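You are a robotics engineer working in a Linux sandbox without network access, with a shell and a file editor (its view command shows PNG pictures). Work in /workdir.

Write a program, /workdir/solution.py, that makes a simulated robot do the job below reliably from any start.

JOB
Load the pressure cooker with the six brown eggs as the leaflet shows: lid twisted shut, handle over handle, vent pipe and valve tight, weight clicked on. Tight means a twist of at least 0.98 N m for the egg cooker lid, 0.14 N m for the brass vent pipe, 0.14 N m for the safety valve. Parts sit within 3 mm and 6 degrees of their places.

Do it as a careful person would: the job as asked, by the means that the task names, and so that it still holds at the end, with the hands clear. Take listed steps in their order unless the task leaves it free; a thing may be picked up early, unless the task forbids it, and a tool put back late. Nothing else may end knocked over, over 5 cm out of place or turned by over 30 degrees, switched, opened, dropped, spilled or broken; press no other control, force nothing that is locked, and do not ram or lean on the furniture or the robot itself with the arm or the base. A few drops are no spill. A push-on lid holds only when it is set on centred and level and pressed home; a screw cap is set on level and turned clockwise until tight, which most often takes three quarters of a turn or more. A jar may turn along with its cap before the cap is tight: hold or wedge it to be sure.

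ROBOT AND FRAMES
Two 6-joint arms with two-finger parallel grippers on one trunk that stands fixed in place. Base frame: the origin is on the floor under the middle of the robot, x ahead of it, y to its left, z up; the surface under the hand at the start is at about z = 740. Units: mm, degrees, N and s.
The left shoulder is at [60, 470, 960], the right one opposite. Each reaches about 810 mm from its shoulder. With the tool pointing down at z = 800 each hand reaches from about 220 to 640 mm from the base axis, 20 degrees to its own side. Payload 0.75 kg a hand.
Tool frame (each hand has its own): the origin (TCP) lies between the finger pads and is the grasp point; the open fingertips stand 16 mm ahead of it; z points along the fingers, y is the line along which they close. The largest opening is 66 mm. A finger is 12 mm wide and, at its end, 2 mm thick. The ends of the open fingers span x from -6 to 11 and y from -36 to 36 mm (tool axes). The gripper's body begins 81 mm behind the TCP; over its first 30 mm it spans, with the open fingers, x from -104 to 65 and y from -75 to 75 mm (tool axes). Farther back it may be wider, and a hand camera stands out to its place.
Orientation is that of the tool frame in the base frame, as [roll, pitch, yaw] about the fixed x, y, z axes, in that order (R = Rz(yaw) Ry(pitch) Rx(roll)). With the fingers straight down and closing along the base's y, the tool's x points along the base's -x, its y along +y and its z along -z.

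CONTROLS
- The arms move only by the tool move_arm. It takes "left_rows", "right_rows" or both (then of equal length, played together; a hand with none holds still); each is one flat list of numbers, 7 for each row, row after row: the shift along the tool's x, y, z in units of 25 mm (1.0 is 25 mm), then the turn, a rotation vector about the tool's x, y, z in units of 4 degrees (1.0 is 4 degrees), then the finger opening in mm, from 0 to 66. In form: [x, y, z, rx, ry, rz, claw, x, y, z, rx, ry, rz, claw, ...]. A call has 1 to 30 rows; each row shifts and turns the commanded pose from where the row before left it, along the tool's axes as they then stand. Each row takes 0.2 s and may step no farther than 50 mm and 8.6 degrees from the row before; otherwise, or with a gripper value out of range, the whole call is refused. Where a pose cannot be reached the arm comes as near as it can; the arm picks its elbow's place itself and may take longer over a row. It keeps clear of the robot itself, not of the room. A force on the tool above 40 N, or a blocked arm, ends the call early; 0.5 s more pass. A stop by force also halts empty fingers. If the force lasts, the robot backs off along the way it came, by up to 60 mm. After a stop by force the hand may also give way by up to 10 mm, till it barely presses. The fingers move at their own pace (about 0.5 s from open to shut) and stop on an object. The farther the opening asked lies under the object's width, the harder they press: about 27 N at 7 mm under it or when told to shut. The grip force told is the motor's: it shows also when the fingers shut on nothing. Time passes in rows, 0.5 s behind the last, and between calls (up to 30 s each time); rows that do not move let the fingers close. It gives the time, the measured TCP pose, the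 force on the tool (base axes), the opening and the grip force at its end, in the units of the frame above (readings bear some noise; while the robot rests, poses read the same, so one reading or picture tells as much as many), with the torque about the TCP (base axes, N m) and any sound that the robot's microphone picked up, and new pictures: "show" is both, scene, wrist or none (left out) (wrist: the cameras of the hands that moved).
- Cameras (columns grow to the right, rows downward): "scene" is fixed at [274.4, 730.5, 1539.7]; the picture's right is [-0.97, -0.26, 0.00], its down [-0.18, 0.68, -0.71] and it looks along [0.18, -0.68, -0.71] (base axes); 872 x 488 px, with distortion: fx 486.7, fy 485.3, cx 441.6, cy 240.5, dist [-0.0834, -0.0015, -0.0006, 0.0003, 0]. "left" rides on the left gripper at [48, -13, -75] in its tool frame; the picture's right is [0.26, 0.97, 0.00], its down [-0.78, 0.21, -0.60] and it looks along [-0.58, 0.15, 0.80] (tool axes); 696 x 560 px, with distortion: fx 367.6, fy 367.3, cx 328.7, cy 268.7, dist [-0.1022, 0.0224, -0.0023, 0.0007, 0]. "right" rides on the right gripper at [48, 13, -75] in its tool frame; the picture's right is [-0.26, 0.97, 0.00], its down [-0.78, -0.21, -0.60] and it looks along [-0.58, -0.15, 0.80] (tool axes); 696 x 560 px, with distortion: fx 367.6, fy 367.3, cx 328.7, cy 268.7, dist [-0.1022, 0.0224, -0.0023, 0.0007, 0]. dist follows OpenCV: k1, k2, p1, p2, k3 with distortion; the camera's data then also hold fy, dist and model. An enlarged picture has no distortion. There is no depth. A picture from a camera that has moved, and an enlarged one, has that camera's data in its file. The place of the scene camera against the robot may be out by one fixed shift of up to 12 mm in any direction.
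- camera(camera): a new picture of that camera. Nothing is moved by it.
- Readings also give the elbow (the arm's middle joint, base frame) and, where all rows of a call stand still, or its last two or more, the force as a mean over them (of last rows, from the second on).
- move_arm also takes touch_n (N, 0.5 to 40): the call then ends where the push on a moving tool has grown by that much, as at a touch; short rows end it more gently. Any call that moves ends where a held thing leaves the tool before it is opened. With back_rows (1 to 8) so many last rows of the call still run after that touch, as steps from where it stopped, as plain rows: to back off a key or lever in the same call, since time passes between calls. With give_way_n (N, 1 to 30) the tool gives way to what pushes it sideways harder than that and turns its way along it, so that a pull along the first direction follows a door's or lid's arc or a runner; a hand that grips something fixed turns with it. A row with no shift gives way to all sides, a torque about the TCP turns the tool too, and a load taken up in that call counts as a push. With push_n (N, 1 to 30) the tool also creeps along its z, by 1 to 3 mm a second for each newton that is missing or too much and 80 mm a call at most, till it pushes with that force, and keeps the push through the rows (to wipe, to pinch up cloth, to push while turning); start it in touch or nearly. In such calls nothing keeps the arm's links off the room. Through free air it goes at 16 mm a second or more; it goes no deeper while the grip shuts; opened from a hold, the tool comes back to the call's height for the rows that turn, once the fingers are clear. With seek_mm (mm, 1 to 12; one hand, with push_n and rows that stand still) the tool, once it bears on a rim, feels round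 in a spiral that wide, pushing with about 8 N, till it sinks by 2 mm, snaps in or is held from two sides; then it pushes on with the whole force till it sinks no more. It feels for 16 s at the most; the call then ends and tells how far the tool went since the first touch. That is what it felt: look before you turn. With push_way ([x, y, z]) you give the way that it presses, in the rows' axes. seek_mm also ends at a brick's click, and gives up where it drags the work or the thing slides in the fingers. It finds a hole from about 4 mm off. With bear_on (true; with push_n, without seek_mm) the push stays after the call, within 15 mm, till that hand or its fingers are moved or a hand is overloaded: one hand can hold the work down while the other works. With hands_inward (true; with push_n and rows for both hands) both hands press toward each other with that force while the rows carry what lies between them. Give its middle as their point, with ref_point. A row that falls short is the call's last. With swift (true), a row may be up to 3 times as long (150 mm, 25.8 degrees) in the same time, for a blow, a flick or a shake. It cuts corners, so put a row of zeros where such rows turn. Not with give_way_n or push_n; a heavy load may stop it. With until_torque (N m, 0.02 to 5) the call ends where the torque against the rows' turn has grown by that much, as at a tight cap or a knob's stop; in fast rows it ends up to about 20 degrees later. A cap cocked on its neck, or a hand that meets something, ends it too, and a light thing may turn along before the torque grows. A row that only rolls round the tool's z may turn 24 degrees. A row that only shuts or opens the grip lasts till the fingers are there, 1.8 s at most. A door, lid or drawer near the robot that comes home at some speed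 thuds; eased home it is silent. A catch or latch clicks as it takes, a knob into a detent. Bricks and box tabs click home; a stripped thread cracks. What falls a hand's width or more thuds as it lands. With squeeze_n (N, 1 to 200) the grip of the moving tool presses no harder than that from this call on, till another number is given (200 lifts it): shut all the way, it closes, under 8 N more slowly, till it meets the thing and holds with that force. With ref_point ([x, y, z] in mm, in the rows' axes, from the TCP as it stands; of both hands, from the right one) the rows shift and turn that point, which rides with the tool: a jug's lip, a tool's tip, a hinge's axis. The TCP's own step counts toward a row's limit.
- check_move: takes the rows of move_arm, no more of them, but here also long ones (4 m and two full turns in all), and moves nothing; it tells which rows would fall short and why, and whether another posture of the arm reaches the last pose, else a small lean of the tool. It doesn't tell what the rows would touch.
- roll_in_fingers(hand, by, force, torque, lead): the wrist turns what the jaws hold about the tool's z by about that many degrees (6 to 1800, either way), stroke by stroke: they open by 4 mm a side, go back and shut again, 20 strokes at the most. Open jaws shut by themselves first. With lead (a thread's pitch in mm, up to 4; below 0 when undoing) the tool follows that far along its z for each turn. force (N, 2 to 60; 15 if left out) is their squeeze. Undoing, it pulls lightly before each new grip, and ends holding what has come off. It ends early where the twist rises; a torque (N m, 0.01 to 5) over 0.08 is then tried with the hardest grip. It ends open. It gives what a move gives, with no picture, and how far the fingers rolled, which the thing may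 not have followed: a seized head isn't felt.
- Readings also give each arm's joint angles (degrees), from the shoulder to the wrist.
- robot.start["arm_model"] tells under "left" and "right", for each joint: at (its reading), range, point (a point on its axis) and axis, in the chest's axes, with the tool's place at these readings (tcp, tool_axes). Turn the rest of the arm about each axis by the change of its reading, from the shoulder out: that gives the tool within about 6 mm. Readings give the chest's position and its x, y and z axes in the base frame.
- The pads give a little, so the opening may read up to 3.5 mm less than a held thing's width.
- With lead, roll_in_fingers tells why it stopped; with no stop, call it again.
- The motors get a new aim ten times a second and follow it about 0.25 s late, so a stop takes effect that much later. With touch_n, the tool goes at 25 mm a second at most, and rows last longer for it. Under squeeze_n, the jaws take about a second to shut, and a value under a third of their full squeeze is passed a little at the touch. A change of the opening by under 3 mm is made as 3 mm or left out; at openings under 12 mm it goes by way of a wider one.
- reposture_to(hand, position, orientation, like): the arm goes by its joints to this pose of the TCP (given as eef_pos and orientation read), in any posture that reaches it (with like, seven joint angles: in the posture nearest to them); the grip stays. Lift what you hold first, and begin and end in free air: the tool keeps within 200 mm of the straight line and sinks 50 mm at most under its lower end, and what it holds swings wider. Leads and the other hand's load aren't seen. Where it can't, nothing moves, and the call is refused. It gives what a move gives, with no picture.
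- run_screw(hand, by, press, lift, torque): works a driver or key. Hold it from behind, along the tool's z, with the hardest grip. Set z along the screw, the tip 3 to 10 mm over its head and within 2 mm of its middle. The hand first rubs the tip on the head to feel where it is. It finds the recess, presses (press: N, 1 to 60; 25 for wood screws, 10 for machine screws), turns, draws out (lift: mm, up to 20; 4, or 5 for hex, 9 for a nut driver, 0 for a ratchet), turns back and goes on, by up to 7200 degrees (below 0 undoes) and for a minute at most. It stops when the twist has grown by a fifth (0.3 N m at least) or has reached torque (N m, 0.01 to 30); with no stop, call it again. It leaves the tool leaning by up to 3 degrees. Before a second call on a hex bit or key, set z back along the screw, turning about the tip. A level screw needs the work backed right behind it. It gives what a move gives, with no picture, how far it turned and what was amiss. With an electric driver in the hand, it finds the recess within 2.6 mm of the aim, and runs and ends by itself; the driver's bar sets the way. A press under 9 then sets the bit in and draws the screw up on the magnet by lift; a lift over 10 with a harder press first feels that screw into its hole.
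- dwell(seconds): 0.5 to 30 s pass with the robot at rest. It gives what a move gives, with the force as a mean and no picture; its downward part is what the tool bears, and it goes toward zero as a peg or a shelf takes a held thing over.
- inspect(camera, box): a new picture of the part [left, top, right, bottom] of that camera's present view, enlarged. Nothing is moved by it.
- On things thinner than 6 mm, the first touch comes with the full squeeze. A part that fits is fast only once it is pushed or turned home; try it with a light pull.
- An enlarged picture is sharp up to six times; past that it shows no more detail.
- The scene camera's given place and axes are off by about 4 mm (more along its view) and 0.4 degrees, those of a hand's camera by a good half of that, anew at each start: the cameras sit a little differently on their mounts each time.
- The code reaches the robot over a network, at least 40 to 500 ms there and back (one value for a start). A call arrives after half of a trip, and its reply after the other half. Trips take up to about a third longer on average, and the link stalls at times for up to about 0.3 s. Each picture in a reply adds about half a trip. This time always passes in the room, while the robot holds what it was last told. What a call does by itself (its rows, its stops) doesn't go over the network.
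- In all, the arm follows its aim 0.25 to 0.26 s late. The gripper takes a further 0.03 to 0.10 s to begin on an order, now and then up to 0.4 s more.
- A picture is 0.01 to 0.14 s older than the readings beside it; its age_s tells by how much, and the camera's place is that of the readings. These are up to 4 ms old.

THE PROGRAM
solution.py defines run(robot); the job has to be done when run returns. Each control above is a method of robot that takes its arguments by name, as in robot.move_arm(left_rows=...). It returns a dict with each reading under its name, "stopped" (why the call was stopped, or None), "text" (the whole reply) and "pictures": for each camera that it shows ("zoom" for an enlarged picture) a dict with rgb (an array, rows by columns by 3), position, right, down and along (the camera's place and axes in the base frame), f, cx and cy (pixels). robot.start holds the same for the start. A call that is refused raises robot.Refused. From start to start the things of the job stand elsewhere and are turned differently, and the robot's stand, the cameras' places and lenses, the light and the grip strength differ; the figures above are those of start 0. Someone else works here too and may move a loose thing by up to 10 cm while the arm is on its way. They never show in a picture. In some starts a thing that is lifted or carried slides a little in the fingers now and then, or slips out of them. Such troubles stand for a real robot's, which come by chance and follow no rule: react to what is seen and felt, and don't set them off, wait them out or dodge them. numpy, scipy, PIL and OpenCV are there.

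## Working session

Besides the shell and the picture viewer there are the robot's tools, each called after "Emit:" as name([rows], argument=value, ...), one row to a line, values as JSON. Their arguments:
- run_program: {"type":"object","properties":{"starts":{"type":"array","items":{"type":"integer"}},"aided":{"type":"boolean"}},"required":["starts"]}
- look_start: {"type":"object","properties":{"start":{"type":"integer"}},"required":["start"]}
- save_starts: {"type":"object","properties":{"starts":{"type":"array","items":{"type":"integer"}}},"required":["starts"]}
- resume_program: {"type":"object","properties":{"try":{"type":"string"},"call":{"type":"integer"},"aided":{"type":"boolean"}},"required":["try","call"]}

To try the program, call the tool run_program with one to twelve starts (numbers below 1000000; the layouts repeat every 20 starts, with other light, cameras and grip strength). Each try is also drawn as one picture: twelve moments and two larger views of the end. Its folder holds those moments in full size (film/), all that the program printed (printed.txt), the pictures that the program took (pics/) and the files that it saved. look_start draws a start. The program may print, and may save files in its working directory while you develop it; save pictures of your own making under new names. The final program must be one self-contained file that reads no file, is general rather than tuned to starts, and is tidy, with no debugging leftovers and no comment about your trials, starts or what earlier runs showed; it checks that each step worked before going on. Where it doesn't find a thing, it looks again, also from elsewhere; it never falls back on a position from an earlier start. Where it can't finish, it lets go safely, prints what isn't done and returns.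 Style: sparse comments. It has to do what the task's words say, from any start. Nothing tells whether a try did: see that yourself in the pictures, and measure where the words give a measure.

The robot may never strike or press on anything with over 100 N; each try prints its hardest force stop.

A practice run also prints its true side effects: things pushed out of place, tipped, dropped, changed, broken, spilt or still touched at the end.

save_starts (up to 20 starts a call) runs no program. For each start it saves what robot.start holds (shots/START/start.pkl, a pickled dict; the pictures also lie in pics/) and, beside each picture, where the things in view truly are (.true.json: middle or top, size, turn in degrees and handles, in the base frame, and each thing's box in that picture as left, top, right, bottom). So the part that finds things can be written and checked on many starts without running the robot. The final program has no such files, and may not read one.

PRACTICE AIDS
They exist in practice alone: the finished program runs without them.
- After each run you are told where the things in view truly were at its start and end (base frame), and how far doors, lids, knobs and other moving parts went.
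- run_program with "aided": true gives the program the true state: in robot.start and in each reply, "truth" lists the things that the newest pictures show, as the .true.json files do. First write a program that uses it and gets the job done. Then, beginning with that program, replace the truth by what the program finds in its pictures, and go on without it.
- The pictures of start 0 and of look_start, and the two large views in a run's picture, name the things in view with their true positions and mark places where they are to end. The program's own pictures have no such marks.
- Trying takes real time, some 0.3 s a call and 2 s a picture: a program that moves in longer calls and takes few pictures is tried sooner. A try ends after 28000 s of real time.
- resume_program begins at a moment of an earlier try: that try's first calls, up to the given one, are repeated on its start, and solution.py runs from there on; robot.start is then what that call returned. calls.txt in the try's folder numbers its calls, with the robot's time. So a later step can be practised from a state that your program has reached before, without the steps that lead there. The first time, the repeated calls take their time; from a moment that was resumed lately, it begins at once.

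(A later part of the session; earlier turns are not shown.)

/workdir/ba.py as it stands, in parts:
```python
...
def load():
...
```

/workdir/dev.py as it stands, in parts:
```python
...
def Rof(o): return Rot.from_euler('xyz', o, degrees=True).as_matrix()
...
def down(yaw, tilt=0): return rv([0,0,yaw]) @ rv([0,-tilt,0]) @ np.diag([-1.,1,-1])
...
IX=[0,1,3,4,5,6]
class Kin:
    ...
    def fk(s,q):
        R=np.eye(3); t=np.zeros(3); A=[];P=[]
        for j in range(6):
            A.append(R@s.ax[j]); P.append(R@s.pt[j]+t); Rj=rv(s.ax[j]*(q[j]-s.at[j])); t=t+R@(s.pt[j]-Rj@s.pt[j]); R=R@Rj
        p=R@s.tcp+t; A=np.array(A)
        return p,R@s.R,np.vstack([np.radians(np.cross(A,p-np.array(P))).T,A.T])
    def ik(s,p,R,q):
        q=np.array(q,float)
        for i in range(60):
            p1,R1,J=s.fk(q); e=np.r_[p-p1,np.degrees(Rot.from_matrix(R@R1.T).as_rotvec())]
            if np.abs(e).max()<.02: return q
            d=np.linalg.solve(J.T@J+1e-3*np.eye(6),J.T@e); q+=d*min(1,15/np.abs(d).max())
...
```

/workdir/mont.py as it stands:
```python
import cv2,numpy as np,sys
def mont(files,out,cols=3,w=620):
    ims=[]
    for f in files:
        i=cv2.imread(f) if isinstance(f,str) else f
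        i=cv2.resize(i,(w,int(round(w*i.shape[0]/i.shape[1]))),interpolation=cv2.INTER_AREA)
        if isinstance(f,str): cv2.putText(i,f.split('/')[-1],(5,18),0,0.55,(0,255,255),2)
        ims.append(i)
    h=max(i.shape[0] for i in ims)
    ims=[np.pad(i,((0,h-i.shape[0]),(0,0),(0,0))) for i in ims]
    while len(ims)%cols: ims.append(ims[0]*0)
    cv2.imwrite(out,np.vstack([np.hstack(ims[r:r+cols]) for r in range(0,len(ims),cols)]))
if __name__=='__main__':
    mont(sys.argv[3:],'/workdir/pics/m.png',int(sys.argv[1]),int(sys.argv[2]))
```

View /workdir/pics/m.png

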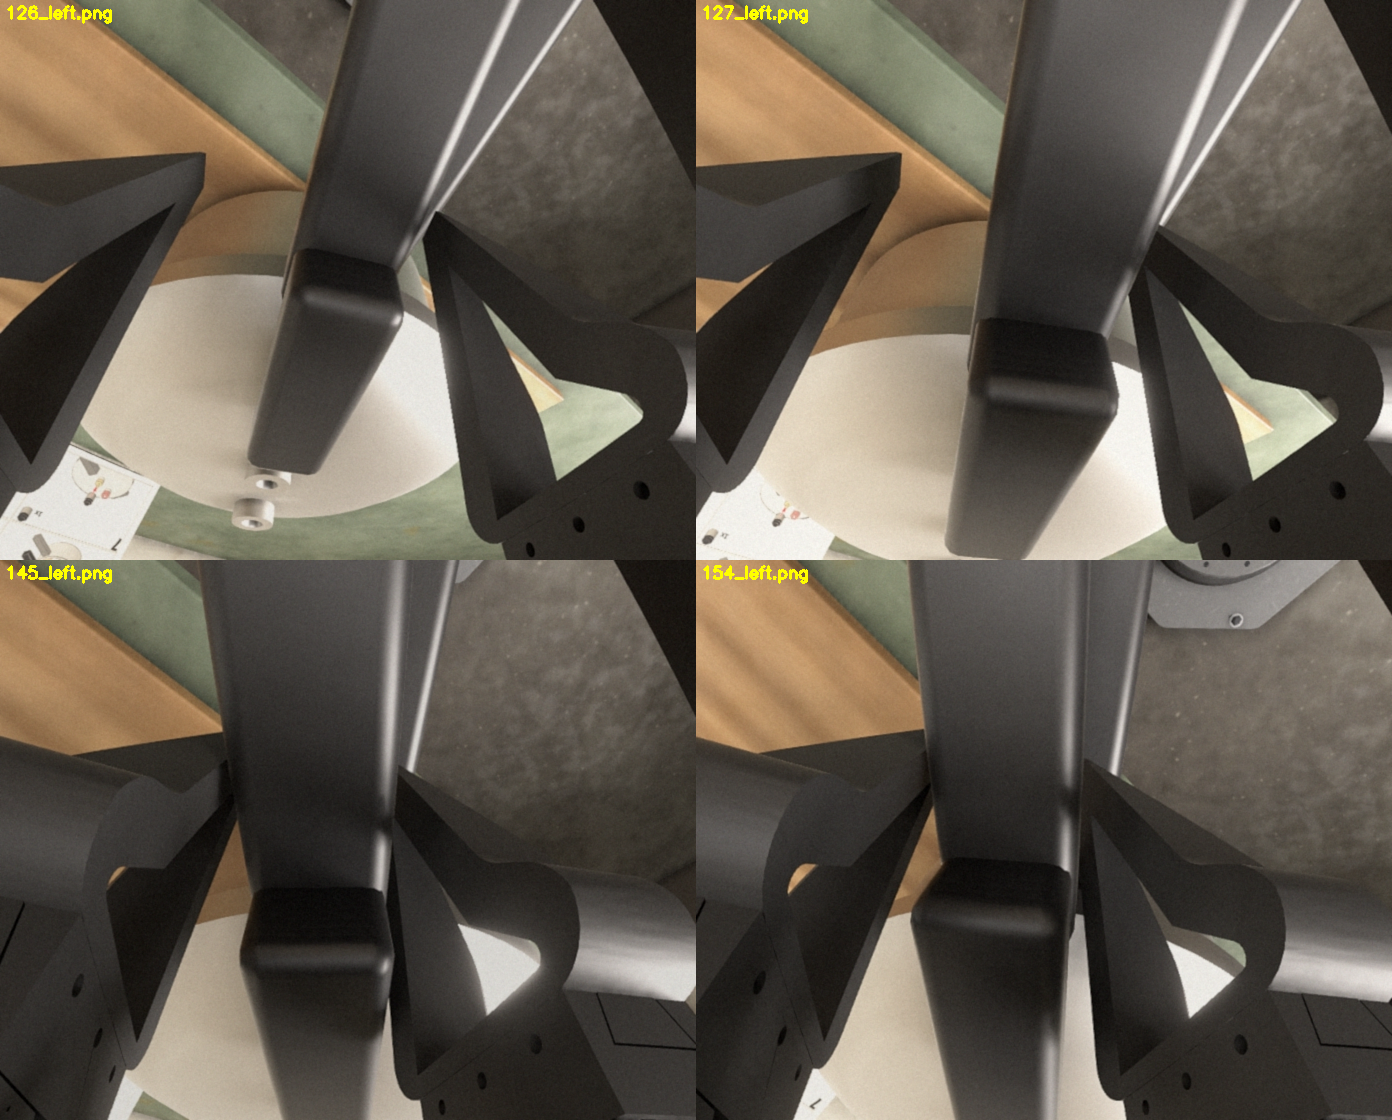

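```bash
cd /workdir
cat > t5.py <<'E'
from dev import *
import glob
np.set_printoptions(suppress=True,linewidth=200,precision=2)
st=pickle.load(open('shots/0/start.pkl','rb'))
for run in sys.argv[1:]:
    L=pickle.load(open(glob.glob(f'runs/{run}_*/log.pkl')[0],'rb'))
    for side in ('left','right'):
        k=Kin(st,side); prev=None
        print(run,side)
        for e in L:
            if e[1]!=side: continue
            tag,_,p,R,r=e
            q0=np.array(r[side+'_joint angles'])[IX]
            qm=k.ik(np.array(r[side+'_eef_pos']),Rof(r[side+'_orientation']),q0); qc=k.ik(p,R,q0)
            if qc is None or qm is None: continue
            if prev is not None: print('%5s'%tag[:5],' '.join('%6.0f'%v for v in qm),'| d',' '.join('%6.1f'%v for v in qm-prev),'| c-m',' '.join('%5.2f'%v for v in qc-qm), r[side+'_finger_gap'], 'reach' if 'out of reach' in r['text'] else '')
            prev=qm
E
python3 t5.py 006 010
```

```text
006 left
          50      4    149    -93     29    138 | d   17.9    7.0   34.0  -94.0  -39.0  105.3 | c-m  0.12  0.85  0.55 -1.01  0.58  0.21 66.1 
          38     13    158   -136     38    172 | d  -12.5    8.5    9.0  -42.8    8.8   34.7 | c-m -0.99  0.59  1.02 -1.37  0.95  0.14 66.1 
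          51     15    150   -115     37    161 | d   12.9    2.5   -8.2   21.7   -1.1  -11.2 | c-m  0.26  0.83  0.21 -0.66  0.56  0.58 66.1 
          59     19    139    -96     38    149 | d    8.7    4.3  -11.1   18.2    0.7  -12.3 | c-m  0.40  0.66  0.32 -0.89  0.48  0.87 66.1 
          60      0    137    -70     41    115 | d    0.2  -19.1   -1.5   26.6    3.0  -33.9 | c-m  0.15 -0.05 -0.61  0.14  0.14 -0.54 66.1 
         -12      4    129   -122    -46     72 | d  -71.7    4.0   -8.0  -52.3  -86.3  -43.0 | c-m -0.39  0.03 -1.14 -2.10  0.06  0.71 66.1 
          -8     24    125    -97    -40     46 | d    4.1   20.3   -4.0   24.6    5.5  -25.6 | c-m  0.05 -0.09 -0.43 -0.50  0.89 -0.22 66.1 
           8     26    112   -111    -32     76 | d   15.8    1.6  -13.5  -14.0    8.8   29.8 | c-m  0.26  0.20 -0.74 -1.74  0.86  0.97 66.1 
          19     33     82   -172    -58    140 | d   11.3    7.0  -30.1  -60.2  -26.4   63.9 | c-m  0.23  0.12 -0.62 -1.53 -0.11  1.00 66.1 
          32     18    101   -170    -43    155 | d   12.7  -15.1   19.0    1.6   14.5   15.3 | c-m  0.33 -0.92  0.66 -1.11  0.41  1.23 66.1 
          37     26     88   -166    -33    158 | d    5.2    7.9  -12.7    4.3   10.2    2.1 | c-m  0.59  0.60 -1.06 -1.19  0.20  1.29 66.1 
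          45     17    108   -173    -18    175 | d    8.5   -9.2   20.3   -7.1   15.8   17.9 | c-m  5.13 -3.61  7.08 -23.99  5.02 25.32 66.1 reach
          47     19    115   -169     -3    172 | d    1.3    2.3    6.4    4.2   14.0   -3.4 | c-m  3.79  7.15  3.20 13.49 12.90 -12.68 66.1 reach
          47     19    115   -168     -4    172 | d   -0.0   -0.0    0.0    0.2   -0.1    0.0 | c-m  5.34  7.46 -40.19 -19.73 -69.79 61.95 66.1 reach
          47     19    115   -167     -4    172 | d    0.0   -0.0   -0.0    1.0    0.0   -0.6 | c-m -11.41  7.04 -30.18 -12.46 -66.21 78.83 66.1 reach
          47     19    115   -168     -4    172 | d   -0.0    0.0    0.0   -0.4    0.0    0.4 | c-m -11.39  7.02 -30.16 -12.02 -66.18 123.48 66.1 reach
          46     18    115   -170     -5    174 | d   -0.4   -0.6    0.4   -2.0   -2.0    1.7 | c-m -31.83 -29.03  8.58 -10.05 -61.82 20.97 66.1 reach
006 right
          49      0    156   -105     33    148 | d   16.2    4.3   40.4 -105.7  -34.6  115.9 | c-m  0.02  0.73  0.85 -1.52  0.20  0.65 66.1 
          41    -22    140    -29     42     58 | d   -8.0  -22.6  -15.6   76.7    8.8  -89.8 | c-m -0.48  0.15 -0.79  0.36  0.35 -0.63 66.1 
         -11     19    106     51     53   -101 | d  -51.8   41.4  -34.5   79.3   10.9 -159.8 | c-m -0.39  0.29 -0.73 -0.93 -0.11 -0.37 66.1 
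         -10     41     89     54     63   -120 | d    1.6   22.2  -16.4    3.0    9.5  -18.8 | c-m -0.06 -0.03 -0.36 -0.84 -0.15 -0.49 66.1 
          -1     27     77     21     75    -86 | d    8.7  -14.1  -11.9  -32.2   12.1   34.2 | c-m  0.07 -1.31 -0.76 -0.96  0.24  0.29 66.1 
          32     29     79     19     48    -38 | d   32.7    1.3    1.5   -2.2  -27.0   47.7 | c-m -0.04  0.05  0.19 -0.29 -0.82  0.28 66.1 
          42     32     77      4     37     -6 | d    9.9    3.4   -1.9  -15.4  -11.0   32.2 | c-m  0.08  0.30 -0.23 -0.60 -0.72  0.95 66.1 
          45     29     77     -0     75      5 | d    3.1   -3.4    0.2   -4.0   38.0   10.9 | c-m  0.29 -1.12  0.62  0.17 -0.01  0.34 66.1 
          45     28     77     -0     75    -54 | d    0.1   -0.2   -0.0    0.1    0.2  -59.0 | c-m  0.19 -0.95  0.65  0.01 -0.20 -0.61 66.1 
          45     28     77     -0     75     65 | d    0.1   -0.1    0.1   -0.2    0.4  119.2 | c-m  0.10 -0.87  0.62  0.30 -0.60  0.12 66.1 
          15    -10    123      1     67     15 | d  -30.0  -38.7   45.8    0.8   -8.0  -50.0 | c-m -0.39 -0.47  0.58 -0.55 -0.07 -0.38 66.1 
010 left
          29     36     78     -3     68     63 | d    1.6   25.9  -26.1    0.1    1.1    1.5 | c-m  0.57  0.24 -0.57 -1.00  0.15  1.09 66.1 
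          30     40     79     -3     61     63 | d    0.4    4.7    1.8   -0.0   -7.2    0.6 | c-m  0.14  0.16  0.28 -0.98  0.06  0.50 66.1 
          30     40     80     -3     60     63 | d    0.0    0.1    0.5   -0.1   -0.5    0.1 | c-m -0.07 -0.10  0.64 -0.94 -0.14  0.30 66.1 
 grip     30     40     80     -3     60     63 | d   -0.0    0.0    0.0    0.1   -0.0   -0.1 | c-m -0.03 -0.12  0.62 -1.05 -0.13  0.38 27.7 
 lift     30     32     69     -3     83     62 | d    0.1   -8.6  -10.9    0.3   22.4   -1.0 | c-m -0.16 -2.15 -0.14 -0.84 -0.29 -0.22 27.7 
          48     48     44     -4     90    145 | d   17.8   15.7  -25.4   -0.8    7.6   83.0 | c-m  0.17  0.02 -0.66 -0.54  0.13  0.54 27.7 
          48     48     42     -4     91    146 | d    0.0    0.6   -1.8   -0.1    1.2    0.1 | c-m  0.15  0.03 -0.57 -0.46  0.07  0.32 27.7 
          48     50     39     -4     93    145 | d    0.0    1.5   -2.8   -0.0    1.3   -0.1 | c-m  0.15  0.21 -0.95 -0.46  0.28  0.29 27.7 
          48     50     39     -4     93    145 | d    0.0    0.1   -0.2   -0.0    0.1   -0.0 | c-m  0.18  0.10 -0.77 -0.46  0.21  0.32 27.7 
 down     48     50     39     -4     92    145 | d   -0.0    0.3   -0.1    0.0   -0.4   -0.0 | c-m  0.21 -0.20  0.13 -0.49 -0.16  0.39 27.7 
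 down     48     50     39     -4     92    145 | d    0.0    0.1    0.3    0.0   -0.8    0.0 | c-m  0.21 -0.33  0.62 -0.50 -0.17  0.40 27.7 
 down     48     50     41     -4     90    145 | d    0.0   -0.1    1.6   -0.0   -1.3   -0.0 | c-m  0.20 -0.21 -0.21 -0.46  0.33  0.47 27.7 
 down     48     50     41     -4     90    146 | d    0.0    0.0    0.2   -0.0   -0.4    0.0 | c-m  0.17 -0.20  0.27 -0.44 -0.02  0.47 27.7 
 down     48     50     42     -4     89    146 | d   -0.0   -0.0    0.7    0.1   -0.7    0.1 | c-m  0.20 -0.12  0.25 -0.50 -0.01  0.40 27.7 
 down     48     50     42     -4     88    146 | d    0.0   -0.1    0.8   -0.0   -0.8    0.1 | c-m  0.17 -0.02  0.15 -0.47  0.13  0.37 27.7 
 down     48     50     43     -4     88    146 | d   -0.0    0.2    0.2    0.0   -0.3   -0.0 | c-m  0.19 -0.11  0.56 -0.50 -0.32  0.43 27.7 
 down     48     50     44     -4     87    146 | d    0.0   -0.1    1.0   -0.0   -0.7    0.2 | c-m  0.18  0.06  0.16 -0.47 -0.32  0.31 27.7 
 down     48     50     44     -4     87    146 | d   -0.0    0.0    0.2   -0.0   -0.3    0.1 | c-m  0.18  0.12  0.56 -0.45 -0.65  0.24 27.7 
          48     50     44     -4     87    146 | d   -0.0   -0.1    0.1    0.1   -0.1   -0.0 | c-m  0.20  0.17  0.47 -0.50 -0.52  0.26 27.7 
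010 right
          44     42     68     -0     69      6 | d   -0.1    5.1    5.9    0.1  -12.1   -0.1 | c-m -0.12  0.04  1.07 -0.09 -0.50 -0.27 66.1 
          44     42     70     -0     67      5 | d   -0.2    0.0    1.8   -0.1   -1.4   -0.1 | c-m -0.12 -0.34  0.97 -0.02 -0.44 -0.30 66.1 
 grip     44     42     70     -0     67      5 | d   -0.0    0.1    0.3    0.1   -0.2   -0.1 | c-m -0.11 -0.41  0.72 -0.14 -0.20 -0.24 29.6 
          55     32     89     -1     59     18 | d   11.0  -10.5   19.3   -0.6   -8.4   12.4 | c-m  1.15 -1.10  0.89  0.45 -0.16 -0.42 29.6 
          63     57     40     -1     82     25 | d    8.0   25.7  -48.7    0.2   23.5    7.1 | c-m  0.67 -1.09  1.17  0.28 -1.02  0.02 29.6 
 grip     63     57     40     -1     82     25 | d    0.5    0.1   -0.3   -0.0    0.1    0.0 | c-m  0.13 -1.19  1.44  0.33 -1.10 -0.02 65.7 
          63     57     31     -1     93     25 | d   -0.0   -0.5   -9.1    0.0   10.9   -0.0 | c-m  0.15 -1.51 -1.21  0.31  0.65 -0.05 65.7 
          65     38     68     -1     74     28 | d    1.9  -19.1   37.1   -0.2  -18.9    3.2 | c-m  0.45 -1.47  0.21  0.52  0.04  0.05 65.7 
          65     40     72     -1     67     28 | d    0.0    2.1    3.4    0.1   -7.0    0.1 | c-m  0.41  0.02  0.74  0.46 -0.45 -0.06 65.7 
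          66     40     73     -1     66     29 | d    0.7   -0.0    1.5   -0.1   -1.1    0.7 | c-m  0.37 -0.20  0.37  0.50 -0.23 -0.13 65.7 
 grip     66     40     73     -1     66     29 | d    0.0    0.0    0.3   -0.0   -0.3    0.1 | c-m  0.33 -0.25  0.12  0.50  0.07 -0.27 29.6 
```

```bash
cd /workdir; cat > solution.py <<'E'
import sys; sys.path.insert(0,'/workdir')
from dev import *
class J:
    def __init__(s,robot,side):
        st=robot.start; s.side=side; s.k=Kin(st,side); s.p=np.array(st[side+'_eef_pos']); s.R=Rof(st[side+'_orientation'])
        s.q=s.k.ik(s.p,s.R,np.array(st[side+'_joint angles'])[IX]); s.m=s.q.copy()
    def rows(s,qs):
        out=[]
        for q in qs:
            p,R,_=s.k.fk(q); out+=list(s.R.T@(p-s.p)/25)+list(np.degrees(Rot.from_matrix(s.R.T@R).as_rotvec())/4)+[66]; s.p,s.R,s.q=p,R,q
        return [float(v) for v in out]
    def read(s,r):
        s.m=s.k.ik(np.array(r[s.side+'_eef_pos']),Rof(r[s.side+'_orientation']),np.array(r[s.side+'_joint angles'])[IX])
def run(robot):
    rng=np.random.default_rng(0); A=[J(robot,'left'),J(robot,'right')]; log=[]
    def play(tag,paths):
        r=robot.move_arm(left_rows=A[0].rows(paths[0]),right_rows=A[1].rows(paths[1]))
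        for a in A: a.read(r)
        log.append((tag,[np.array(p) for p in paths],[a.m.copy() for a in A],r['clock'],r['stopped'],'out of reach' in r['text'],[r[a.side+'_force']+r[a.side+'_moment'] for a in A]))
    B=np.array([.35,.7,.7,.7,.5,.6])
    for t in range(24):
        T=[]
        for a,sg in zip(A,(1,-1)):
            while True:
                p=np.array([rng.uniform(350,520),sg*rng.uniform(170,400),rng.uniform(910,980)])
                rad=np.degrees(np.arctan2(p[1]-sg*470,p[0]-60))
                q=a.k.ik(p,down(rad+rng.uniform(-60,60),rng.uniform(-10,10)),a.m)
                if q is not None and q[2]>35: break
            T.append(q)
        n=int(max(3,max(np.abs(q-a.q).max() for q,a in zip(T,A))/4.5+1))
        play('direct',[np.linspace(a.q,q,n+1)[1:] for q,a in zip(T,A)])
        amp=[2.2,-2,1.8,-1.6,1.4,-1.2,1,-.8,0]
        play('dither',[[q+B*v for v in amp] for q in T])
        amp=[2.4,2.4,-2,-2,1.6,1.6,-1.2,-1.2,.8,.8,0]
        play('dither2',[[q+B*v for v in amp] for q in T])
        sg=rng.choice([-1,1],6)
        for i in range(2): play('appr',[[q-sg*B*v for v in (4,4,3,2,1,0)] for q in T])
        for i in range(2): play('slow',[[q-sg*B*v for v in (4,4,3,2,1.6,1.2,.9,.6,.3,0)] for q in T])
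        for i in range(3): play('step',[[q+sg*.2*(i+1)] for q in T])
    pickle.dump(log,open('jlog.pkl','wb'))
E
```

```text
(no output)
```

Emit:
run_program(starts=[0], aided=true)

```text
start 0: the program crashed; ended at 6 s after 2 calls; force stops 0; side effects: none; picture: runs/017_start0/film.png
truly, at the start (base frame, mm): egg rack middle [570.0, -275.0, 797.0], turned -90.0 degrees; brown egg middle [433.0, -270.0, 785.0], turned -90.0 degrees; brown egg middle [433.0, -335.0, 785.0], turned -90.0 degrees; brown egg middle [433.0, -400.0, 785.0], turned -90.0 degrees; brown egg middle [371.0, -270.0, 785.0], turned -90.0 degrees; brown egg middle [371.0, -335.0, 785.0], turned -90.0 degrees; brown egg middle [371.0, -400.0, 785.0], turned -90.0 degrees; egg cooker lid middle [502.0, 237.0, 779.0], turned -55.0 degrees; brass vent pipe middle [380.0, 370.0, 777.0], turned -90.0 degrees; safety valve middle [380.0, 305.0, 768.0], turned -90.0 degrees; whistle weight middle [380.0, 240.0, 770.0], turned -90.0 degrees; egg cooker pot middle [508.0, -51.0, 802.0], turned -50.0 degrees; cooker parts board middle [500.0, -20.0, 754.0], turned -90.0 degrees
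truly, at the end (base frame, mm): egg rack middle [570.0, -275.0, 797.0], turned -90.0 degrees; brown egg middle [433.0, -270.0, 785.0], turned -90.0 degrees; brown egg middle [433.0, -335.0, 785.0], turned -90.0 degrees; brown egg middle [433.0, -400.0, 785.0], turned -90.0 degrees; brown egg middle [371.0, -270.0, 785.0], turned -90.0 degrees; brown egg middle [371.0, -335.0, 785.0], turned -90.0 degrees; brown egg middle [371.0, -400.0, 785.0], turned -90.0 degrees; egg cooker lid middle [502.0, 237.0, 779.0], turned -55.0 degrees; brass vent pipe middle [380.0, 370.0, 777.0], turned -90.0 degrees; safety valve middle [380.0, 305.0, 768.0], turned -90.0 degrees; whistle weight middle [380.0, 240.0, 770.0], turned -90.0 degrees; egg cooker pot middle [508.0, -51.0, 802.0], turned -50.0 degrees; cooker parts board middle [500.0, -20.0, 754.0], turned -90.0 degrees
Traceback (most recent call last):
  File "solution.py", line 33, in run
    play('dither',[[q+B*v for v in amp] for q in T])
    ~~~~^^^^^^^^^^^^^^^^^^^^^^^^^^^^^^^^^^^^^^^^^^^^
  File "solution.py", line 17, in play
    r=robot.move_arm(left_rows=A[0].rows(paths[0]),right_rows=A[1].rows(paths[1]))
Refused: row 2 steps farther than a row can; nothing moved
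```

```bash
cd /workdir; sed -i 's/    B=np.array(\[.35,.7,.7,.7,.5,.6\])/    B=np.array([.35,.7,-.7,.7,.5,.6])/; s/sg=rng.choice(\[-1,1\],6)/sg=rng.choice([-1,1],6)*np.sign(B)/; s/for v in (4,4,3,2,1,0)/for v in (2,4,3,2,1,0)/; s/for v in (4,4,3,2,1.6/for v in (2,4,3,2,1.6/; s/q+sg\*.2\*(i+1)/q+sg*np.sign(B)*.2*(i+1)/' solution.py
```

```text
(no output)
```

Emit:
run_program(starts=[0], aided=true)

```text
start 0: the program ran to its end; ended at 498 s after 240 calls; force stops 0; side effects: none; picture: runs/018_start0/film.png
truly, at the start (base frame, mm): egg rack middle [570.0, -275.0, 797.0], turned -90.0 degrees; brown egg middle [433.0, -270.0, 785.0], turned -90.0 degrees; brown egg middle [433.0, -335.0, 785.0], turned -90.0 degrees; brown egg middle [433.0, -400.0, 785.0], turned -90.0 degrees; brown egg middle [371.0, -270.0, 785.0], turned -90.0 degrees; brown egg middle [371.0, -335.0, 785.0], turned -90.0 degrees; brown egg middle [371.0, -400.0, 785.0], turned -90.0 degrees; egg cooker lid middle [502.0, 237.0, 779.0], turned -55.0 degrees; brass vent pipe middle [380.0, 370.0, 777.0], turned -90.0 degrees; safety valve middle [380.0, 305.0, 768.0], turned -90.0 degrees; whistle weight middle [380.0, 240.0, 770.0], turned -90.0 degrees; egg cooker pot middle [508.0, -51.0, 802.0], turned -50.0 degrees; cooker parts board middle [500.0, -20.0, 754.0], turned -90.0 degrees
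truly, at the end (base frame, mm): egg rack middle [570.0, -275.0, 797.0], turned -90.0 degrees; brown egg middle [433.0, -270.0, 785.0], turned -90.0 degrees; brown egg middle [433.0, -335.0, 785.0], turned -90.0 degrees; brown egg middle [433.0, -400.0, 785.0], turned -90.0 degrees; brown egg middle [371.0, -270.0, 785.0], turned -90.0 degrees; brown egg middle [371.0, -335.0, 785.0], turned -90.0 degrees; brown egg middle [371.0, -400.0, 785.0], turned -90.0 degrees; egg cooker lid middle [502.0, 237.0, 779.0], turned -55.0 degrees; brass vent pipe middle [380.0, 370.0, 777.0], turned -90.0 degrees; safety valve middle [380.0, 305.0, 768.0], turned -90.0 degrees; whistle weight middle [380.0, 240.0, 770.0], turned -90.0 degrees; egg cooker pot middle [508.0, -51.0, 802.0], turned -50.0 degrees; cooker parts board middle [500.0, -20.0, 754.0], turned -90.0 degrees
```

```bash
cd /workdir; cat > t6.py <<'E'
from dev import *
np.set_printoptions(suppress=True,linewidth=200,precision=2)
L=pickle.load(open('runs/018_start0/jlog.pkl','rb'))
for a in (0,1):
    print('arm',a)
    for i in range(0,50):
        tag,paths,m,clk,stp,reach,F=L[i]
        q=paths[a][-1]; d=q-(paths[a][-2] if len(paths[a])>1 else L[i-1][1][a][-1])
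        print('%8s'%tag,' '.join('%4.0f'%v for v in q),'|',''.join('+' if v>0 else '-' for v in d),'|',' '.join('%5.2f'%v for v in q-m[a]),stp or '',reach or '')
E
python3 t6.py
```

```text
arm 0
  direct   29   23   87    6   67  -63 | -+++-- | -0.16  0.16  0.23 -0.68 -0.03  0.09  
  dither   29   23   87    6   67  -63 | ++-+++ |  0.17 -0.50  0.30 -0.45 -0.08  0.49  
 dither2   29   23   87    6   67  -63 | --+--- | -0.01 -0.80  0.59 -0.68 -0.67 -0.00  
    appr   29   23   87    6   67  -63 | -++--+ | -0.14  0.22  0.41 -1.00 -0.22  0.90  
    appr   29   23   87    6   67  -63 | -++--+ | -0.22  0.30  0.22 -0.90 -0.13  0.70  
    slow   29   23   87    6   67  -63 | -++--+ | -0.27  0.24  0.19 -0.82  0.12  0.83  
    slow   29   23   87    6   67  -63 | -++--+ | -0.31  0.39  0.18 -0.60 -0.07  0.39  
    step   28   23   87    6   67  -62 | -++--+ | -0.31  0.49  0.07 -0.81  0.13  0.64  
    step   28   23   88    5   67  -62 | -++--+ | -0.47  0.19  0.31 -0.58 -0.10  0.26  
    step   28   23   88    5   67  -62 | -++--+ | -0.33  0.18  0.53 -0.79 -0.13  0.52  
  direct   24   -1  118   -1   62   44 | --+--+ | -0.26 -0.71  0.31 -0.90  0.01  1.06  
  dither   24   -1  118   -1   62   44 | ++-+++ |  0.01 -0.13 -0.20 -0.74  0.09  0.45  
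 dither2   24   -1  118   -1   62   44 | --+--- |  0.06 -0.20 -0.06 -1.14  0.08  0.19  
    appr   24   -1  118   -1   62   44 | ++-++- |  0.20  0.37 -0.86 -0.74  0.52  0.15  
    appr   24   -1  118   -1   62   44 | ++-++- |  0.34  0.15 -0.63 -0.82  0.31  0.22  
    slow   24   -1  118   -1   62   44 | ++-++- |  0.29  0.01 -0.20 -0.66  0.02  0.09  
    slow   24   -1  118   -1   62   44 | ++-++- |  0.33  0.34 -0.56 -0.82  0.19  0.31  
    step   25   -1  118   -0   62   44 | ++-++- |  0.37  0.35 -0.61 -0.62  0.29  0.15  
    step   25   -0  118   -0   62   44 | ++-++- |  0.42  0.26 -0.38 -0.81 -0.02  0.18  
    step   25   -0  118   -0   63   44 | ++-++- |  0.34  0.37 -0.51 -0.61  0.06 -0.00  
  direct   10   20   82   -1   74   19 | -+--+- | -0.27  0.33 -1.23 -1.11  0.46 -0.22  
  dither   10   20   82   -1   74   19 | ++-+++ |  0.14 -0.66 -0.67 -0.82  0.26  0.40  
 dither2   10   20   82   -1   74   19 | --+--- | -0.03 -0.70  0.05 -1.23 -0.07  0.04  
    appr   10   20   82   -1   74   19 | --++-+ | -0.19 -1.12 -0.19 -0.78  0.11  0.96  
    appr   10   20   82   -1   74   19 | --++-+ | -0.30 -1.15 -0.04 -0.73  0.09  0.54  
    slow   10   20   82   -1   74   19 | --++-+ | -0.27 -1.32  0.15 -0.86  0.01  0.50  
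    slow   10   20   82   -1   74   19 | --++-+ | -0.23 -1.64  0.44 -0.76 -0.31  0.61  
    step   10   20   82   -1   74   19 | --++-+ | -0.22 -1.29  0.06 -0.95 -0.04  0.73  
    step    9   20   82   -1   74   19 | --++-+ | -0.38 -1.32  0.01 -0.74  0.16  0.67  
    step    9   20   82   -1   74   19 | --++-+ | -0.16 -1.13 -0.26 -0.95  0.38  0.61  
  direct   25   12   99    1   72   11 | +-++-- |  0.30 -1.04 -0.21 -0.79  0.62  0.02  
  dither   25   12   99    1   72   11 | ++-+++ | -0.03 -0.28 -0.39 -0.83  0.25  0.39  
 dither2   25   12   99    1   72   11 | --+--- |  0.17 -0.25 -0.18 -1.17 -0.04  0.29  
    appr   25   12   99    1   72   11 | -+-+-- | -0.09 -0.04 -0.38 -0.67 -0.24  0.17  
    appr   25   12   99    1   72   11 | -+-+-- | -0.21  0.14 -0.40 -0.62 -0.20  0.24  
    slow   25   12   99    1   72   11 | -+-+-- | -0.20  0.29 -0.74 -0.48  0.17  0.21  
    slow   25   12   99    1   72   11 | -+-+-- | -0.48  0.13 -0.69 -0.27  0.35 -0.13  
    step   25   12   99    1   72   11 | -+-+-- | -0.13 -0.14 -0.42 -0.72  0.06  0.02  
    step   25   12   99    1   72   10 | -+-+-- | -0.28 -0.11 -0.28 -0.59 -0.10 -0.11  
    step   25   13   99    1   71   10 | -+-+-- | -0.36  0.07 -0.46 -0.69  0.26  0.02  
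  direct   33   37   59   -1   85  -42 | ++--+- |  0.35 -0.00 -0.56 -0.81  0.11 -0.38  
  dither   33   37   59   -1   85  -42 | ++-+++ |  0.04 -0.91 -0.05 -0.53  0.21  0.18  
 dither2   33   37   59   -1   85  -42 | --+--- | -0.01 -0.28 -0.80 -0.67  0.48  0.04  
    appr   33   37   59   -1   85  -42 | +-+++- |  0.16 -1.15 -0.14 -0.14  0.36 -0.54  
    appr   33   37   59   -1   85  -42 | +-+++- |  0.18 -1.31  0.12 -0.27  0.28 -0.31  
    slow   33   37   59   -1   85  -42 | +-+++- |  0.46 -1.56  0.58 -0.49 -0.13 -0.11  
    slow   33   37   59   -1   85  -42 | +-+++- |  0.33 -1.69  0.75 -0.36 -0.18 -0.45  
    step   34   37   59   -0   85  -42 | +-+++- |  0.43 -1.43  0.39 -0.59 -0.14 -0.32  
    step   34   37   59   -0   85  -42 | +-+++- |  0.31 -1.59  0.58 -0.39 -0.11 -0.34  
    step   34   36   59   -0   86  -42 | +-+++- |  0.16 -1.73  0.72 -0.23 -0.47 -0.59  
arm 1
  direct   19   18   85    1   68   -6 | -+++-- | -0.10  0.14  0.56 -0.72 -0.47 -0.11  
  dither   19   18   85    1   68   -6 | ++-+++ |  0.12 -0.64  0.28 -0.60 -0.20  0.28  
 dither2   19   18   85    1   68   -6 | --+--- |  0.10 -0.24 -0.49 -0.74  0.06 -0.07  
    appr   19   18   85    1   68   -6 | -++--+ | -0.34  0.51  0.09 -0.50 -0.25  0.37  
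    appr   19   18   85    1   68   -6 | -++--+ | -0.24  0.39  0.19 -0.60 -0.13  0.31  
    slow   19   18   85    1   68   -6 | -++--+ | -0.27  0.32  0.25 -0.73 -0.24  0.53  
    slow   19   18   85    1   68   -6 | -++--+ | -0.16  0.46 -0.22 -0.94 -0.14  0.72  
    step   19   19   85    1   68   -6 | -++--+ | -0.34  0.53 -0.02 -0.46  0.07  0.30  
    step   19   19   85    1   68   -6 | -++--+ | -0.32  0.42  0.13 -0.58 -0.07  0.19  
    step   19   19   85    0   68   -5 | -++--+ | -0.28  0.36  0.25 -0.72 -0.33  0.22  
  direct   32   12  104   -3   62   48 | +-+--+ |  0.18 -0.83  0.47 -0.44 -0.26  0.42  
  dither   32   12  104   -3   62   48 | ++-+++ | -0.32 -0.09  0.22 -0.24 -0.07 -0.16  
 dither2   32   12  104   -3   62   48 | --+--- | -0.28 -0.23  0.48 -0.50 -0.68 -0.19  
    appr   32   12  104   -3   62   48 | ++-++- |  0.16  0.53 -0.44  0.07 -0.34 -0.42  
    appr   32   12  104   -3   62   48 | ++-++- |  0.12  0.35 -0.29 -0.16 -0.22 -0.46  
    slow   32   12  104   -3   62   48 | ++-++- |  0.23  0.80 -0.76 -0.06  0.00 -0.49  
    slow   32   12  104   -3   62   48 | ++-++- |  0.10  0.91 -1.01 -0.14  0.23 -0.40  
    step   32   12  104   -3   62   47 | ++-++- |  0.23  0.85 -0.98 -0.19  0.26 -0.44  
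    step   32   12  104   -2   62   47 | ++-++- |  0.23  0.83 -0.96 -0.26  0.26 -0.23  
    step   33   12  104   -2   63   47 | ++-++- |  0.24  0.54 -0.51 -0.33 -0.32 -0.08  
  direct   37   21   80   -0   83   -3 | ++-++- |  0.19  0.30 -0.51 -0.23 -0.00 -0.58  
  dither   37   21   80   -0   83   -3 | ++-+++ |  0.06 -0.34 -0.07 -0.08 -0.09 -0.04  
 dither2   37   21   80   -0   83   -3 | --+--- |  0.01 -0.50  0.40 -0.48 -0.83 -0.23  
    appr   37   21   80   -0   83   -3 | --++-+ | -0.12 -0.92  0.26 -0.23 -0.36  0.31  
    appr   37   21   80   -0   83   -3 | --++-+ | -0.22 -0.99  0.42 -0.23 -0.25  0.41  
    slow   37   21   80   -0   83   -3 | --++-+ | -0.29 -0.91  0.34 -0.14 -0.24  0.23  
    slow   37   21   80   -0   83   -3 | --++-+ | -0.45 -1.08  0.37  0.06 -0.30  0.14  
    step   37   21   80    0   83   -3 | --++-+ | -0.24 -0.87  0.08 -0.28  0.07  0.22  
    step   37   21   80    0   82   -3 | --++-+ | -0.20 -1.10  0.32 -0.39 -0.37  0.29  
    step   37   21   80    0   82   -2 | --++-+ | -0.21 -1.02  0.42 -0.32 -0.44  0.30  
  direct   16   12  101   -2   75  -13 | --+--- | -0.18 -0.87  0.36 -0.63 -0.23 -0.27  
  dither   16   12  101   -2   75  -13 | ++-+++ |  0.00 -0.34 -0.22 -0.57 -0.48  0.28  
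 dither2   16   12  101   -2   75  -13 | --+--- | -0.19 -0.07 -0.38 -0.91 -0.25  0.09  
    appr   16   12  101   -2   75  -13 | -+-+-- | -0.24  0.61 -1.13 -0.62 -0.02  0.07  
    appr   16   12  101   -2   75  -13 | -+-+-- | -0.20  0.38 -0.63 -0.46 -0.45  0.17  
    slow   16   12  101   -2   75  -13 | -+-+-- | -0.06  0.45 -0.85 -0.47  0.00 -0.09  
    slow   16   12  101   -2   75  -13 | -+-+-- | -0.22  0.44 -0.70 -0.54 -0.25 -0.03  
    step   16   12  101   -2   75  -13 | -+-+-- | -0.14  0.42 -0.63 -0.42 -0.42  0.08  
    step   16   12  101   -2   75  -13 | -+-+-- |  0.01  0.57 -0.77 -0.54 -0.40  0.31  
    step   15   13  100   -1   75  -14 | -+-+-- |  0.14  0.46 -0.80 -0.70 -0.34  0.13  
  direct   30   34   67    1   84   11 | ++-+++ |  0.14  0.53 -1.21 -0.39  0.57  0.41  
  dither   30   34   67    1   84   11 | ++-+++ | -0.10 -0.58  0.12 -0.12 -0.10 -0.06  
 dither2   30   34   67    1   84   11 | --+--- | -0.10 -0.28 -0.20 -0.54 -0.10 -0.12  
    appr   30   34   67    1   84   11 | +-+++- |  0.21 -1.37  0.37 -0.12  0.13 -0.43  
    appr   30   34   67    1   84   11 | +-+++- |  0.27 -1.18  0.25 -0.31  0.21 -0.46  
    slow   30   34   67    1   84   11 | +-+++- |  0.27 -1.36  0.66 -0.22 -0.25 -0.27  
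    slow   30   34   67    1   84   11 | +-+++- |  0.40 -1.49  0.73 -0.37 -0.37 -0.33  
    step   30   34   68    1   84   11 | +-+++- |  0.56 -1.20  0.22 -0.41  0.11 -0.05  
    step   30   34   68    2   85   10 | +-+++- |  0.36 -1.37  0.37 -0.23 -0.39 -0.14  
    step   30   34   68    2   85   10 | +-+++- |  0.34 -1.49  0.53 -0.32 -0.17 -0.34  
```

```bash
cd /workdir; cat > t6.py <<'E'
from dev import *
np.set_printoptions(suppress=True,linewidth=200,precision=2)
L=pickle.load(open('runs/018_start0/jlog.pkl','rb'))
st=pickle.load(open('shots/0/start.pkl','rb'))
for a,side in enumerate(('left','right')):
    k=Kin(st,side); D=[]
    for i in range(len(L)):
        tag,paths,m,clk,stp,reach,F=L[i]
        q=paths[a][-1]; d=q-(paths[a][-2] if len(paths[a])>1 else L[i-1][1][a][-1])
        p,R,J=k.fk(q); rad=p-np.array([60,470*(1-2*a),0]); rad[2]=0; rad/=np.linalg.norm(rad)
        B=np.array([rad,[-rad[1],rad[0],0],[0,0,1]]); J=np.vstack([B@J[:3],B@J[3:]])
        D.append((tag,q,np.sign(d),q-m[a],J,np.array(F[a])))
    tags=np.array([d[0] for d in D]); Q,S,E,J,F=[np.array([d[i] for d in D]) for i in range(1,6)]
    X=np.einsum('nij,nj->ni',J,E)
    print(side)
    for off,name in ((3,'appr'),(5,'slow'),(1,'dith'),(7,'step')):
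        print(name,'repeat sd',(X[off::10]-X[off+1::10]).std(0)/1.41,'mean',(X[off::10]-X[off+1::10]).mean(0))
    for sel in (['direct'],['appr'],['slow'],['step'],['dither'],['dither2']):
        m=np.isin(tags,sel); res=np.zeros((m.sum(),6)); C=[]
        for j in range(6):
            A=np.c_[np.ones(m.sum()),S[m,j],(J[m,2,j]-J[:,2,j].mean())]
            c=np.linalg.lstsq(A,E[m,j],rcond=1e-6)[0]; res[:,j]=E[m,j]-A@c; C.append(c)
        C=np.array(C); print(sel,'a',C[:,0],'b',C[:,1],'g',C[:,2]); print('    res',res.std(0),'cart',np.einsum('nij,nj->ni',J[m],res).std(0))
E
python3 t6.py
```

```text
left
appr repeat sd [0.61 0.58 0.56 0.09 0.1  0.11] mean [ 0.24  0.09  0.17 -0.06  0.03  0.  ]
slow repeat sd [0.67 0.7  0.53 0.12 0.14 0.12] mean [-0.13 -0.01 -0.07 -0.01  0.08  0.04]
dith repeat sd [0.86 0.84 1.35 0.09 0.21 0.12] mean [-0.34 -0.75  1.13 -0.28 -0.03  0.25]
step repeat sd [0.45 0.47 0.52 0.1  0.16 0.06] mean [ 0.08 -0.08  0.32  0.06 -0.05  0.  ]
['direct'] a [ 0.05 -0.59  0.17 -0.76 -0.05  0.36] b [0.32 0.69 0.4  0.05 0.02 0.38] g [  0.     0.17   0.01  -0.07   0.23 418.79]
    res [0.13 0.26 0.47 0.2  0.38 0.3 ] cart [0.98 1.1  1.89 0.19 0.21 0.25]
['appr'] a [ 0.03 -0.65  0.17 -0.81 -0.07  0.34] b [0.29 0.65 0.54 0.25 0.22 0.37] g [  0.     0.16   0.16   0.08  -0.08 -68.75]
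    res [0.11 0.23 0.43 0.22 0.27 0.23] cart [1.26 0.92 1.54 0.21 0.24 0.16]
['slow'] a [ 0.03 -0.68  0.19 -0.81 -0.05  0.36] b [0.3  0.69 0.57 0.18 0.08 0.33] g [   0.      0.19    0.12   -0.12    0.22 -402.96]
    res [0.12 0.23 0.39 0.23 0.28 0.26] cart [1.03 1.   1.71 0.23 0.23 0.21]
['step'] a [ 0.04 -0.66  0.18 -0.82 -0.08  0.33] b [0.3  0.65 0.51 0.16 0.09 0.36] g [   0.      0.19    0.21   -0.17   -0.14 -434.25]
    res [0.11 0.22 0.4  0.24 0.32 0.22] cart [1.   0.83 1.73 0.24 0.23 0.17]
['dither'] a [ 0.01 -0.36  0.08 -0.33 -0.    0.19] b [ 0.01 -0.36 -0.08 -0.33 -0.    0.19] g [ 0.    0.22  0.04 -0.37  0.08  6.32]
    res [0.11 0.28 0.46 0.25 0.36 0.23] cart [1.16 1.09 2.04 0.25 0.24 0.2 ]
['dither2'] a [ 0.03 -0.29  0.08 -0.48 -0.05  0.11] b [-0.03  0.29  0.08  0.48  0.05 -0.11] g [   0.      0.09    0.18   -0.12    0.4  -862.06]
    res [0.13 0.23 0.44 0.21 0.28 0.24] cart [1.26 1.22 1.52 0.21 0.2  0.21]
right
appr repeat sd [0.58 0.65 0.68 0.13 0.11 0.1 ] mean [ 0.35 -0.11 -0.35  0.05 -0.07 -0.06]
slow repeat sd [0.69 0.7  0.46 0.09 0.14 0.1 ] mean [ 0.09  0.19 -0.28  0.02  0.02  0.03]
dith repeat sd [0.8  0.99 1.15 0.09 0.19 0.1 ] mean [-0.48  0.95  0.64  0.3   0.07 -0.21]
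step repeat sd [0.32 0.52 0.4  0.13 0.15 0.14] mean [-0.16 -0.06 -0.01  0.04  0.04 -0.01]
['direct'] a [-0.19 -0.36 -0.33 -0.55  0.21 -0.19] b [0.22 0.7  0.51 0.04 0.17 0.44] g [   0.      0.13    0.33   -0.1    -0.17 -357.29]
    res [0.17 0.2  0.31 0.22 0.35 0.26] cart [0.92 1.53 1.69 0.2  0.16 0.21]
['appr'] a [-0.19 -0.47 -0.28 -0.52  0.17 -0.23] b [0.23 0.68 0.52 0.12 0.03 0.3 ] g [   0.      0.1     0.29   -0.58   -0.15 -497.44]
    res [0.18 0.19 0.29 0.2  0.33 0.33] cart [1.19 1.43 1.69 0.2  0.23 0.2 ]
['slow'] a [-0.2  -0.46 -0.31 -0.54  0.19 -0.22] b [0.26 0.75 0.44 0.16 0.02 0.32] g [   0.      0.12    0.4    -0.72   -0.35 -105.18]
    res [0.18 0.23 0.35 0.21 0.37 0.27] cart [1.1  1.38 1.74 0.21 0.26 0.17]
['step'] a [-0.15 -0.43 -0.36 -0.59  0.19 -0.16] b [ 0.26  0.76  0.37  0.13 -0.01  0.27] g [   0.      0.16    0.21   -0.58   -0.26 -302.74]
    res [0.19 0.21 0.35 0.21 0.35 0.3 ] cart [1.05 1.47 1.89 0.2  0.26 0.2 ]
['dither'] a [-0.1  -0.25 -0.15 -0.21  0.11 -0.1 ] b [-0.1  -0.25  0.15 -0.21  0.11 -0.1 ] g [   0.      0.15    0.33   -0.42   -0.3  -258.52]
    res [0.15 0.22 0.37 0.21 0.31 0.26] cart [1.5  1.34 2.24 0.2  0.27 0.17]
['dither2'] a [-0.1  -0.21 -0.15 -0.36  0.03 -0.16] b [ 0.1   0.21 -0.15  0.36 -0.03  0.16] g [   0.      0.16    0.5    -0.36   -0.34 -448.39]
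    res [0.21 0.26 0.4  0.2  0.36 0.35] cart [1.35 1.66 2.19 0.19 0.19 0.19]
```

```bash
cd /workdir
cat geo.py ba2.py; python3 mont.py 5 380 $(for i in 1 2 3 4 5 6 7 8 9 10 11 12 13 14 15 16 17 18 19 0; do echo shots/$i/pics/000_scene.png; done)
```

```text
import numpy as np, cv2, json, pickle
from scipy.spatial.transform import Rotation as Rot
from scipy.optimize import least_squares
def Rof(o): return Rot.from_euler('xyz', o, degrees=True).as_matrix()
def rv(v): return Rot.from_rotvec(np.radians(v)).as_matrix()
def loadpic(f):
    p=json.load(open(f[:-4]+'.json')); p['rgb']=cv2.imread(f)[:,:,::-1].copy(); return p
class Cam:
    def __init__(s,p):
        s.p=p; s.pos=np.array(p['position'],float)
        M=np.array([p['right'],p['down'],p['along']],float).T
        u,_,vt=np.linalg.svd(M); s.R=u@vt
        s.f=np.array([p['f'],p.get('fy',p['f'])]); s.c=np.array([p['cx'],p['cy']]); s.d=np.array(p.get('dist',[0]*5),float)
        s.img=cv2.GaussianBlur(p['rgb'].astype(np.float32),(0,0),0.7)
        s.e=np.zeros(6)
    def pose(s,e=None):
        e=s.e if e is None else e
        return s.pos+e[:3], rv(e[3:])@s.R
    def proj(s,P,e=None):
        pos,R=s.pose(e); Q=(P-pos)@R
        z=np.maximum(Q[:,2],1); x=Q[:,0]/z; y=Q[:,1]/z; r2=np.minimum(x*x+y*y,2.5)
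        k1,k2,p1,p2,k3=s.d; g=1+k1*r2+k2*r2*r2+k3*r2**3
        return np.c_[x*g+2*p1*x*y+p2*(r2+2*x*x), y*g+p1*(r2+2*y*y)+2*p2*x*y]*s.f+s.c
    def ray(s,uv):
        K=np.array([[s.f[0],0,s.c[0]],[0,s.f[1],s.c[1]],[0,0,1]])
        n=cv2.undistortPointsIter(np.array(uv,float).reshape(-1,1,2),K,s.d,None,None,(3,40,1e-9)).reshape(-1,2)
        pos,R=s.pose(); return np.c_[n,np.ones(len(n))]@R.T
    def onz(s,uv,z):
        d=s.ray(uv); pos,_=s.pose(); return pos+d*((z-pos[2])/d[:,2])[:,None]
def circ(r,z,n=60,c=(0,0)):
    a=np.arange(n)*2*np.pi/n
    return np.c_[c[0]+r*np.cos(a),c[1]+r*np.sin(a),np.full(n,z,float)], np.c_[-np.sin(a),np.cos(a),0*a]
def line(a,b,n=12):
    a=np.array(a,float);b=np.array(b,float);t=(np.arange(n)+.5)[:,None]/n
    return a+(b-a)*t, np.tile((b-a)/np.linalg.norm(b-a),(n,1))
def cat(l): return np.vstack([x[0] for x in l]),np.vstack([x[1] for x in l])
def search(cam,P,T,rad):
    u=cam.proj(P); t=cam.proj(P+0.2*T)-u; t/=np.linalg.norm(t,axis=1)[:,None]+1e-9; n=np.c_[-t[:,1],t[:,0]]
    k=np.arange(-rad-1,rad+1.01,0.5); prof=0
    for w in (-1.5,0,1.5):
        X=u[:,None]+n[:,None]*k[None,:,None]+w*t[:,None]
        prof=prof+cv2.remap(cam.img,X[...,0].astype(np.float32),X[...,1].astype(np.float32),cv2.INTER_LINEAR,borderMode=cv2.BORDER_REPLICATE)/3
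    g=np.linalg.norm(prof[:,2:]-prof[:,:-2],axis=2); k=k[1:-1]
    pk=(g[:,1:-1]>=g[:,:-2])&(g[:,1:-1]>g[:,2:])
    sc=pk*np.minimum(g[:,1:-1],25)*np.exp(-0.5*(k[1:-1]/(0.7*rad))**2)
    j=sc.argmax(1)+1; i=np.arange(len(j)); a,b,c=g[i,j-1],g[i,j],g[i,j+1]
    d=k[j]+0.25*(a-c)/np.minimum(a-2*b+c,-1e-6)
    H,W=cam.img.shape[:2]
    ok=(sc.max(1)>0)&(b>4)&(u[:,0]>3)&(u[:,0]<W-4)&(u[:,1]>3)&(u[:,1]<H-4)
    if getattr(cam,'mask',None) is not None:
        ui=np.clip(u.round().astype(int),0,[W-1,H-1]); ok&=cam.mask[ui[:,1],ui[:,0]]==0
    return u+n*d[:,None],n,ok
def draw(cam,P,scale=1,img=None,col=(0,255,0)):
    if img is None: img=cv2.resize(cam.p['rgb'][:,:,::-1],None,fx=scale,fy=scale,interpolation=cv2.INTER_CUBIC)
    for u in (cam.proj(P)+.5)*scale-.5:
        if np.abs(u).max()<5000: cv2.circle(img,tuple(int(round(v*16)) for v in u),16,col,-1,cv2.LINE_AA,4)
    return img
from ba import *
G1,E=pickle.load(open('ba.pkl','rb')); G.update(G1)
G.update(pt_x=545,pt_y=-20,pe_x1=127,ph_x1=225,pt_fl=4,pt_Ri=92,pt_Rb=95,ld_x=550,ld_y=270,ld_z2=30)
C=load()
S=build(G); PL={k:planes(V if len(V)<300 else V[::3]) for k,(n,kind,V) in enumerate(S) if kind in 'so' and n!='bd'}
for c in C:
    if c.name.find('start0')>0: c.e=np.array([.3,-5,1,-.2,1,1.4]) if 'right' in c.name else np.array([-2,5,8,-4,1,2.])
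    else: c.e=np.array([3.4,0,2.5,1.9,1,-1.3]) if 'right' in c.name else np.array([-2,-3,0,2.5,-1,-3.])
solve(C,G,[],[20,16,14,12,10,8,6])
free=[k for k in G if k not in('bd','st_r','rk_R','ld_R','ld_r1')]
solve(C,G,free,[8,6,6,5,5,4,4,3,3])
pickle.dump((G,{c.name:c.e for c in C}),open('ba2.pkl','wb'))
for i,c in enumerate(C): print(i,c.name[9:].replace('/pics',''),c.e.round(1),round(c.q,2))
show(C,[9,13,16,24,27,31],640)
```

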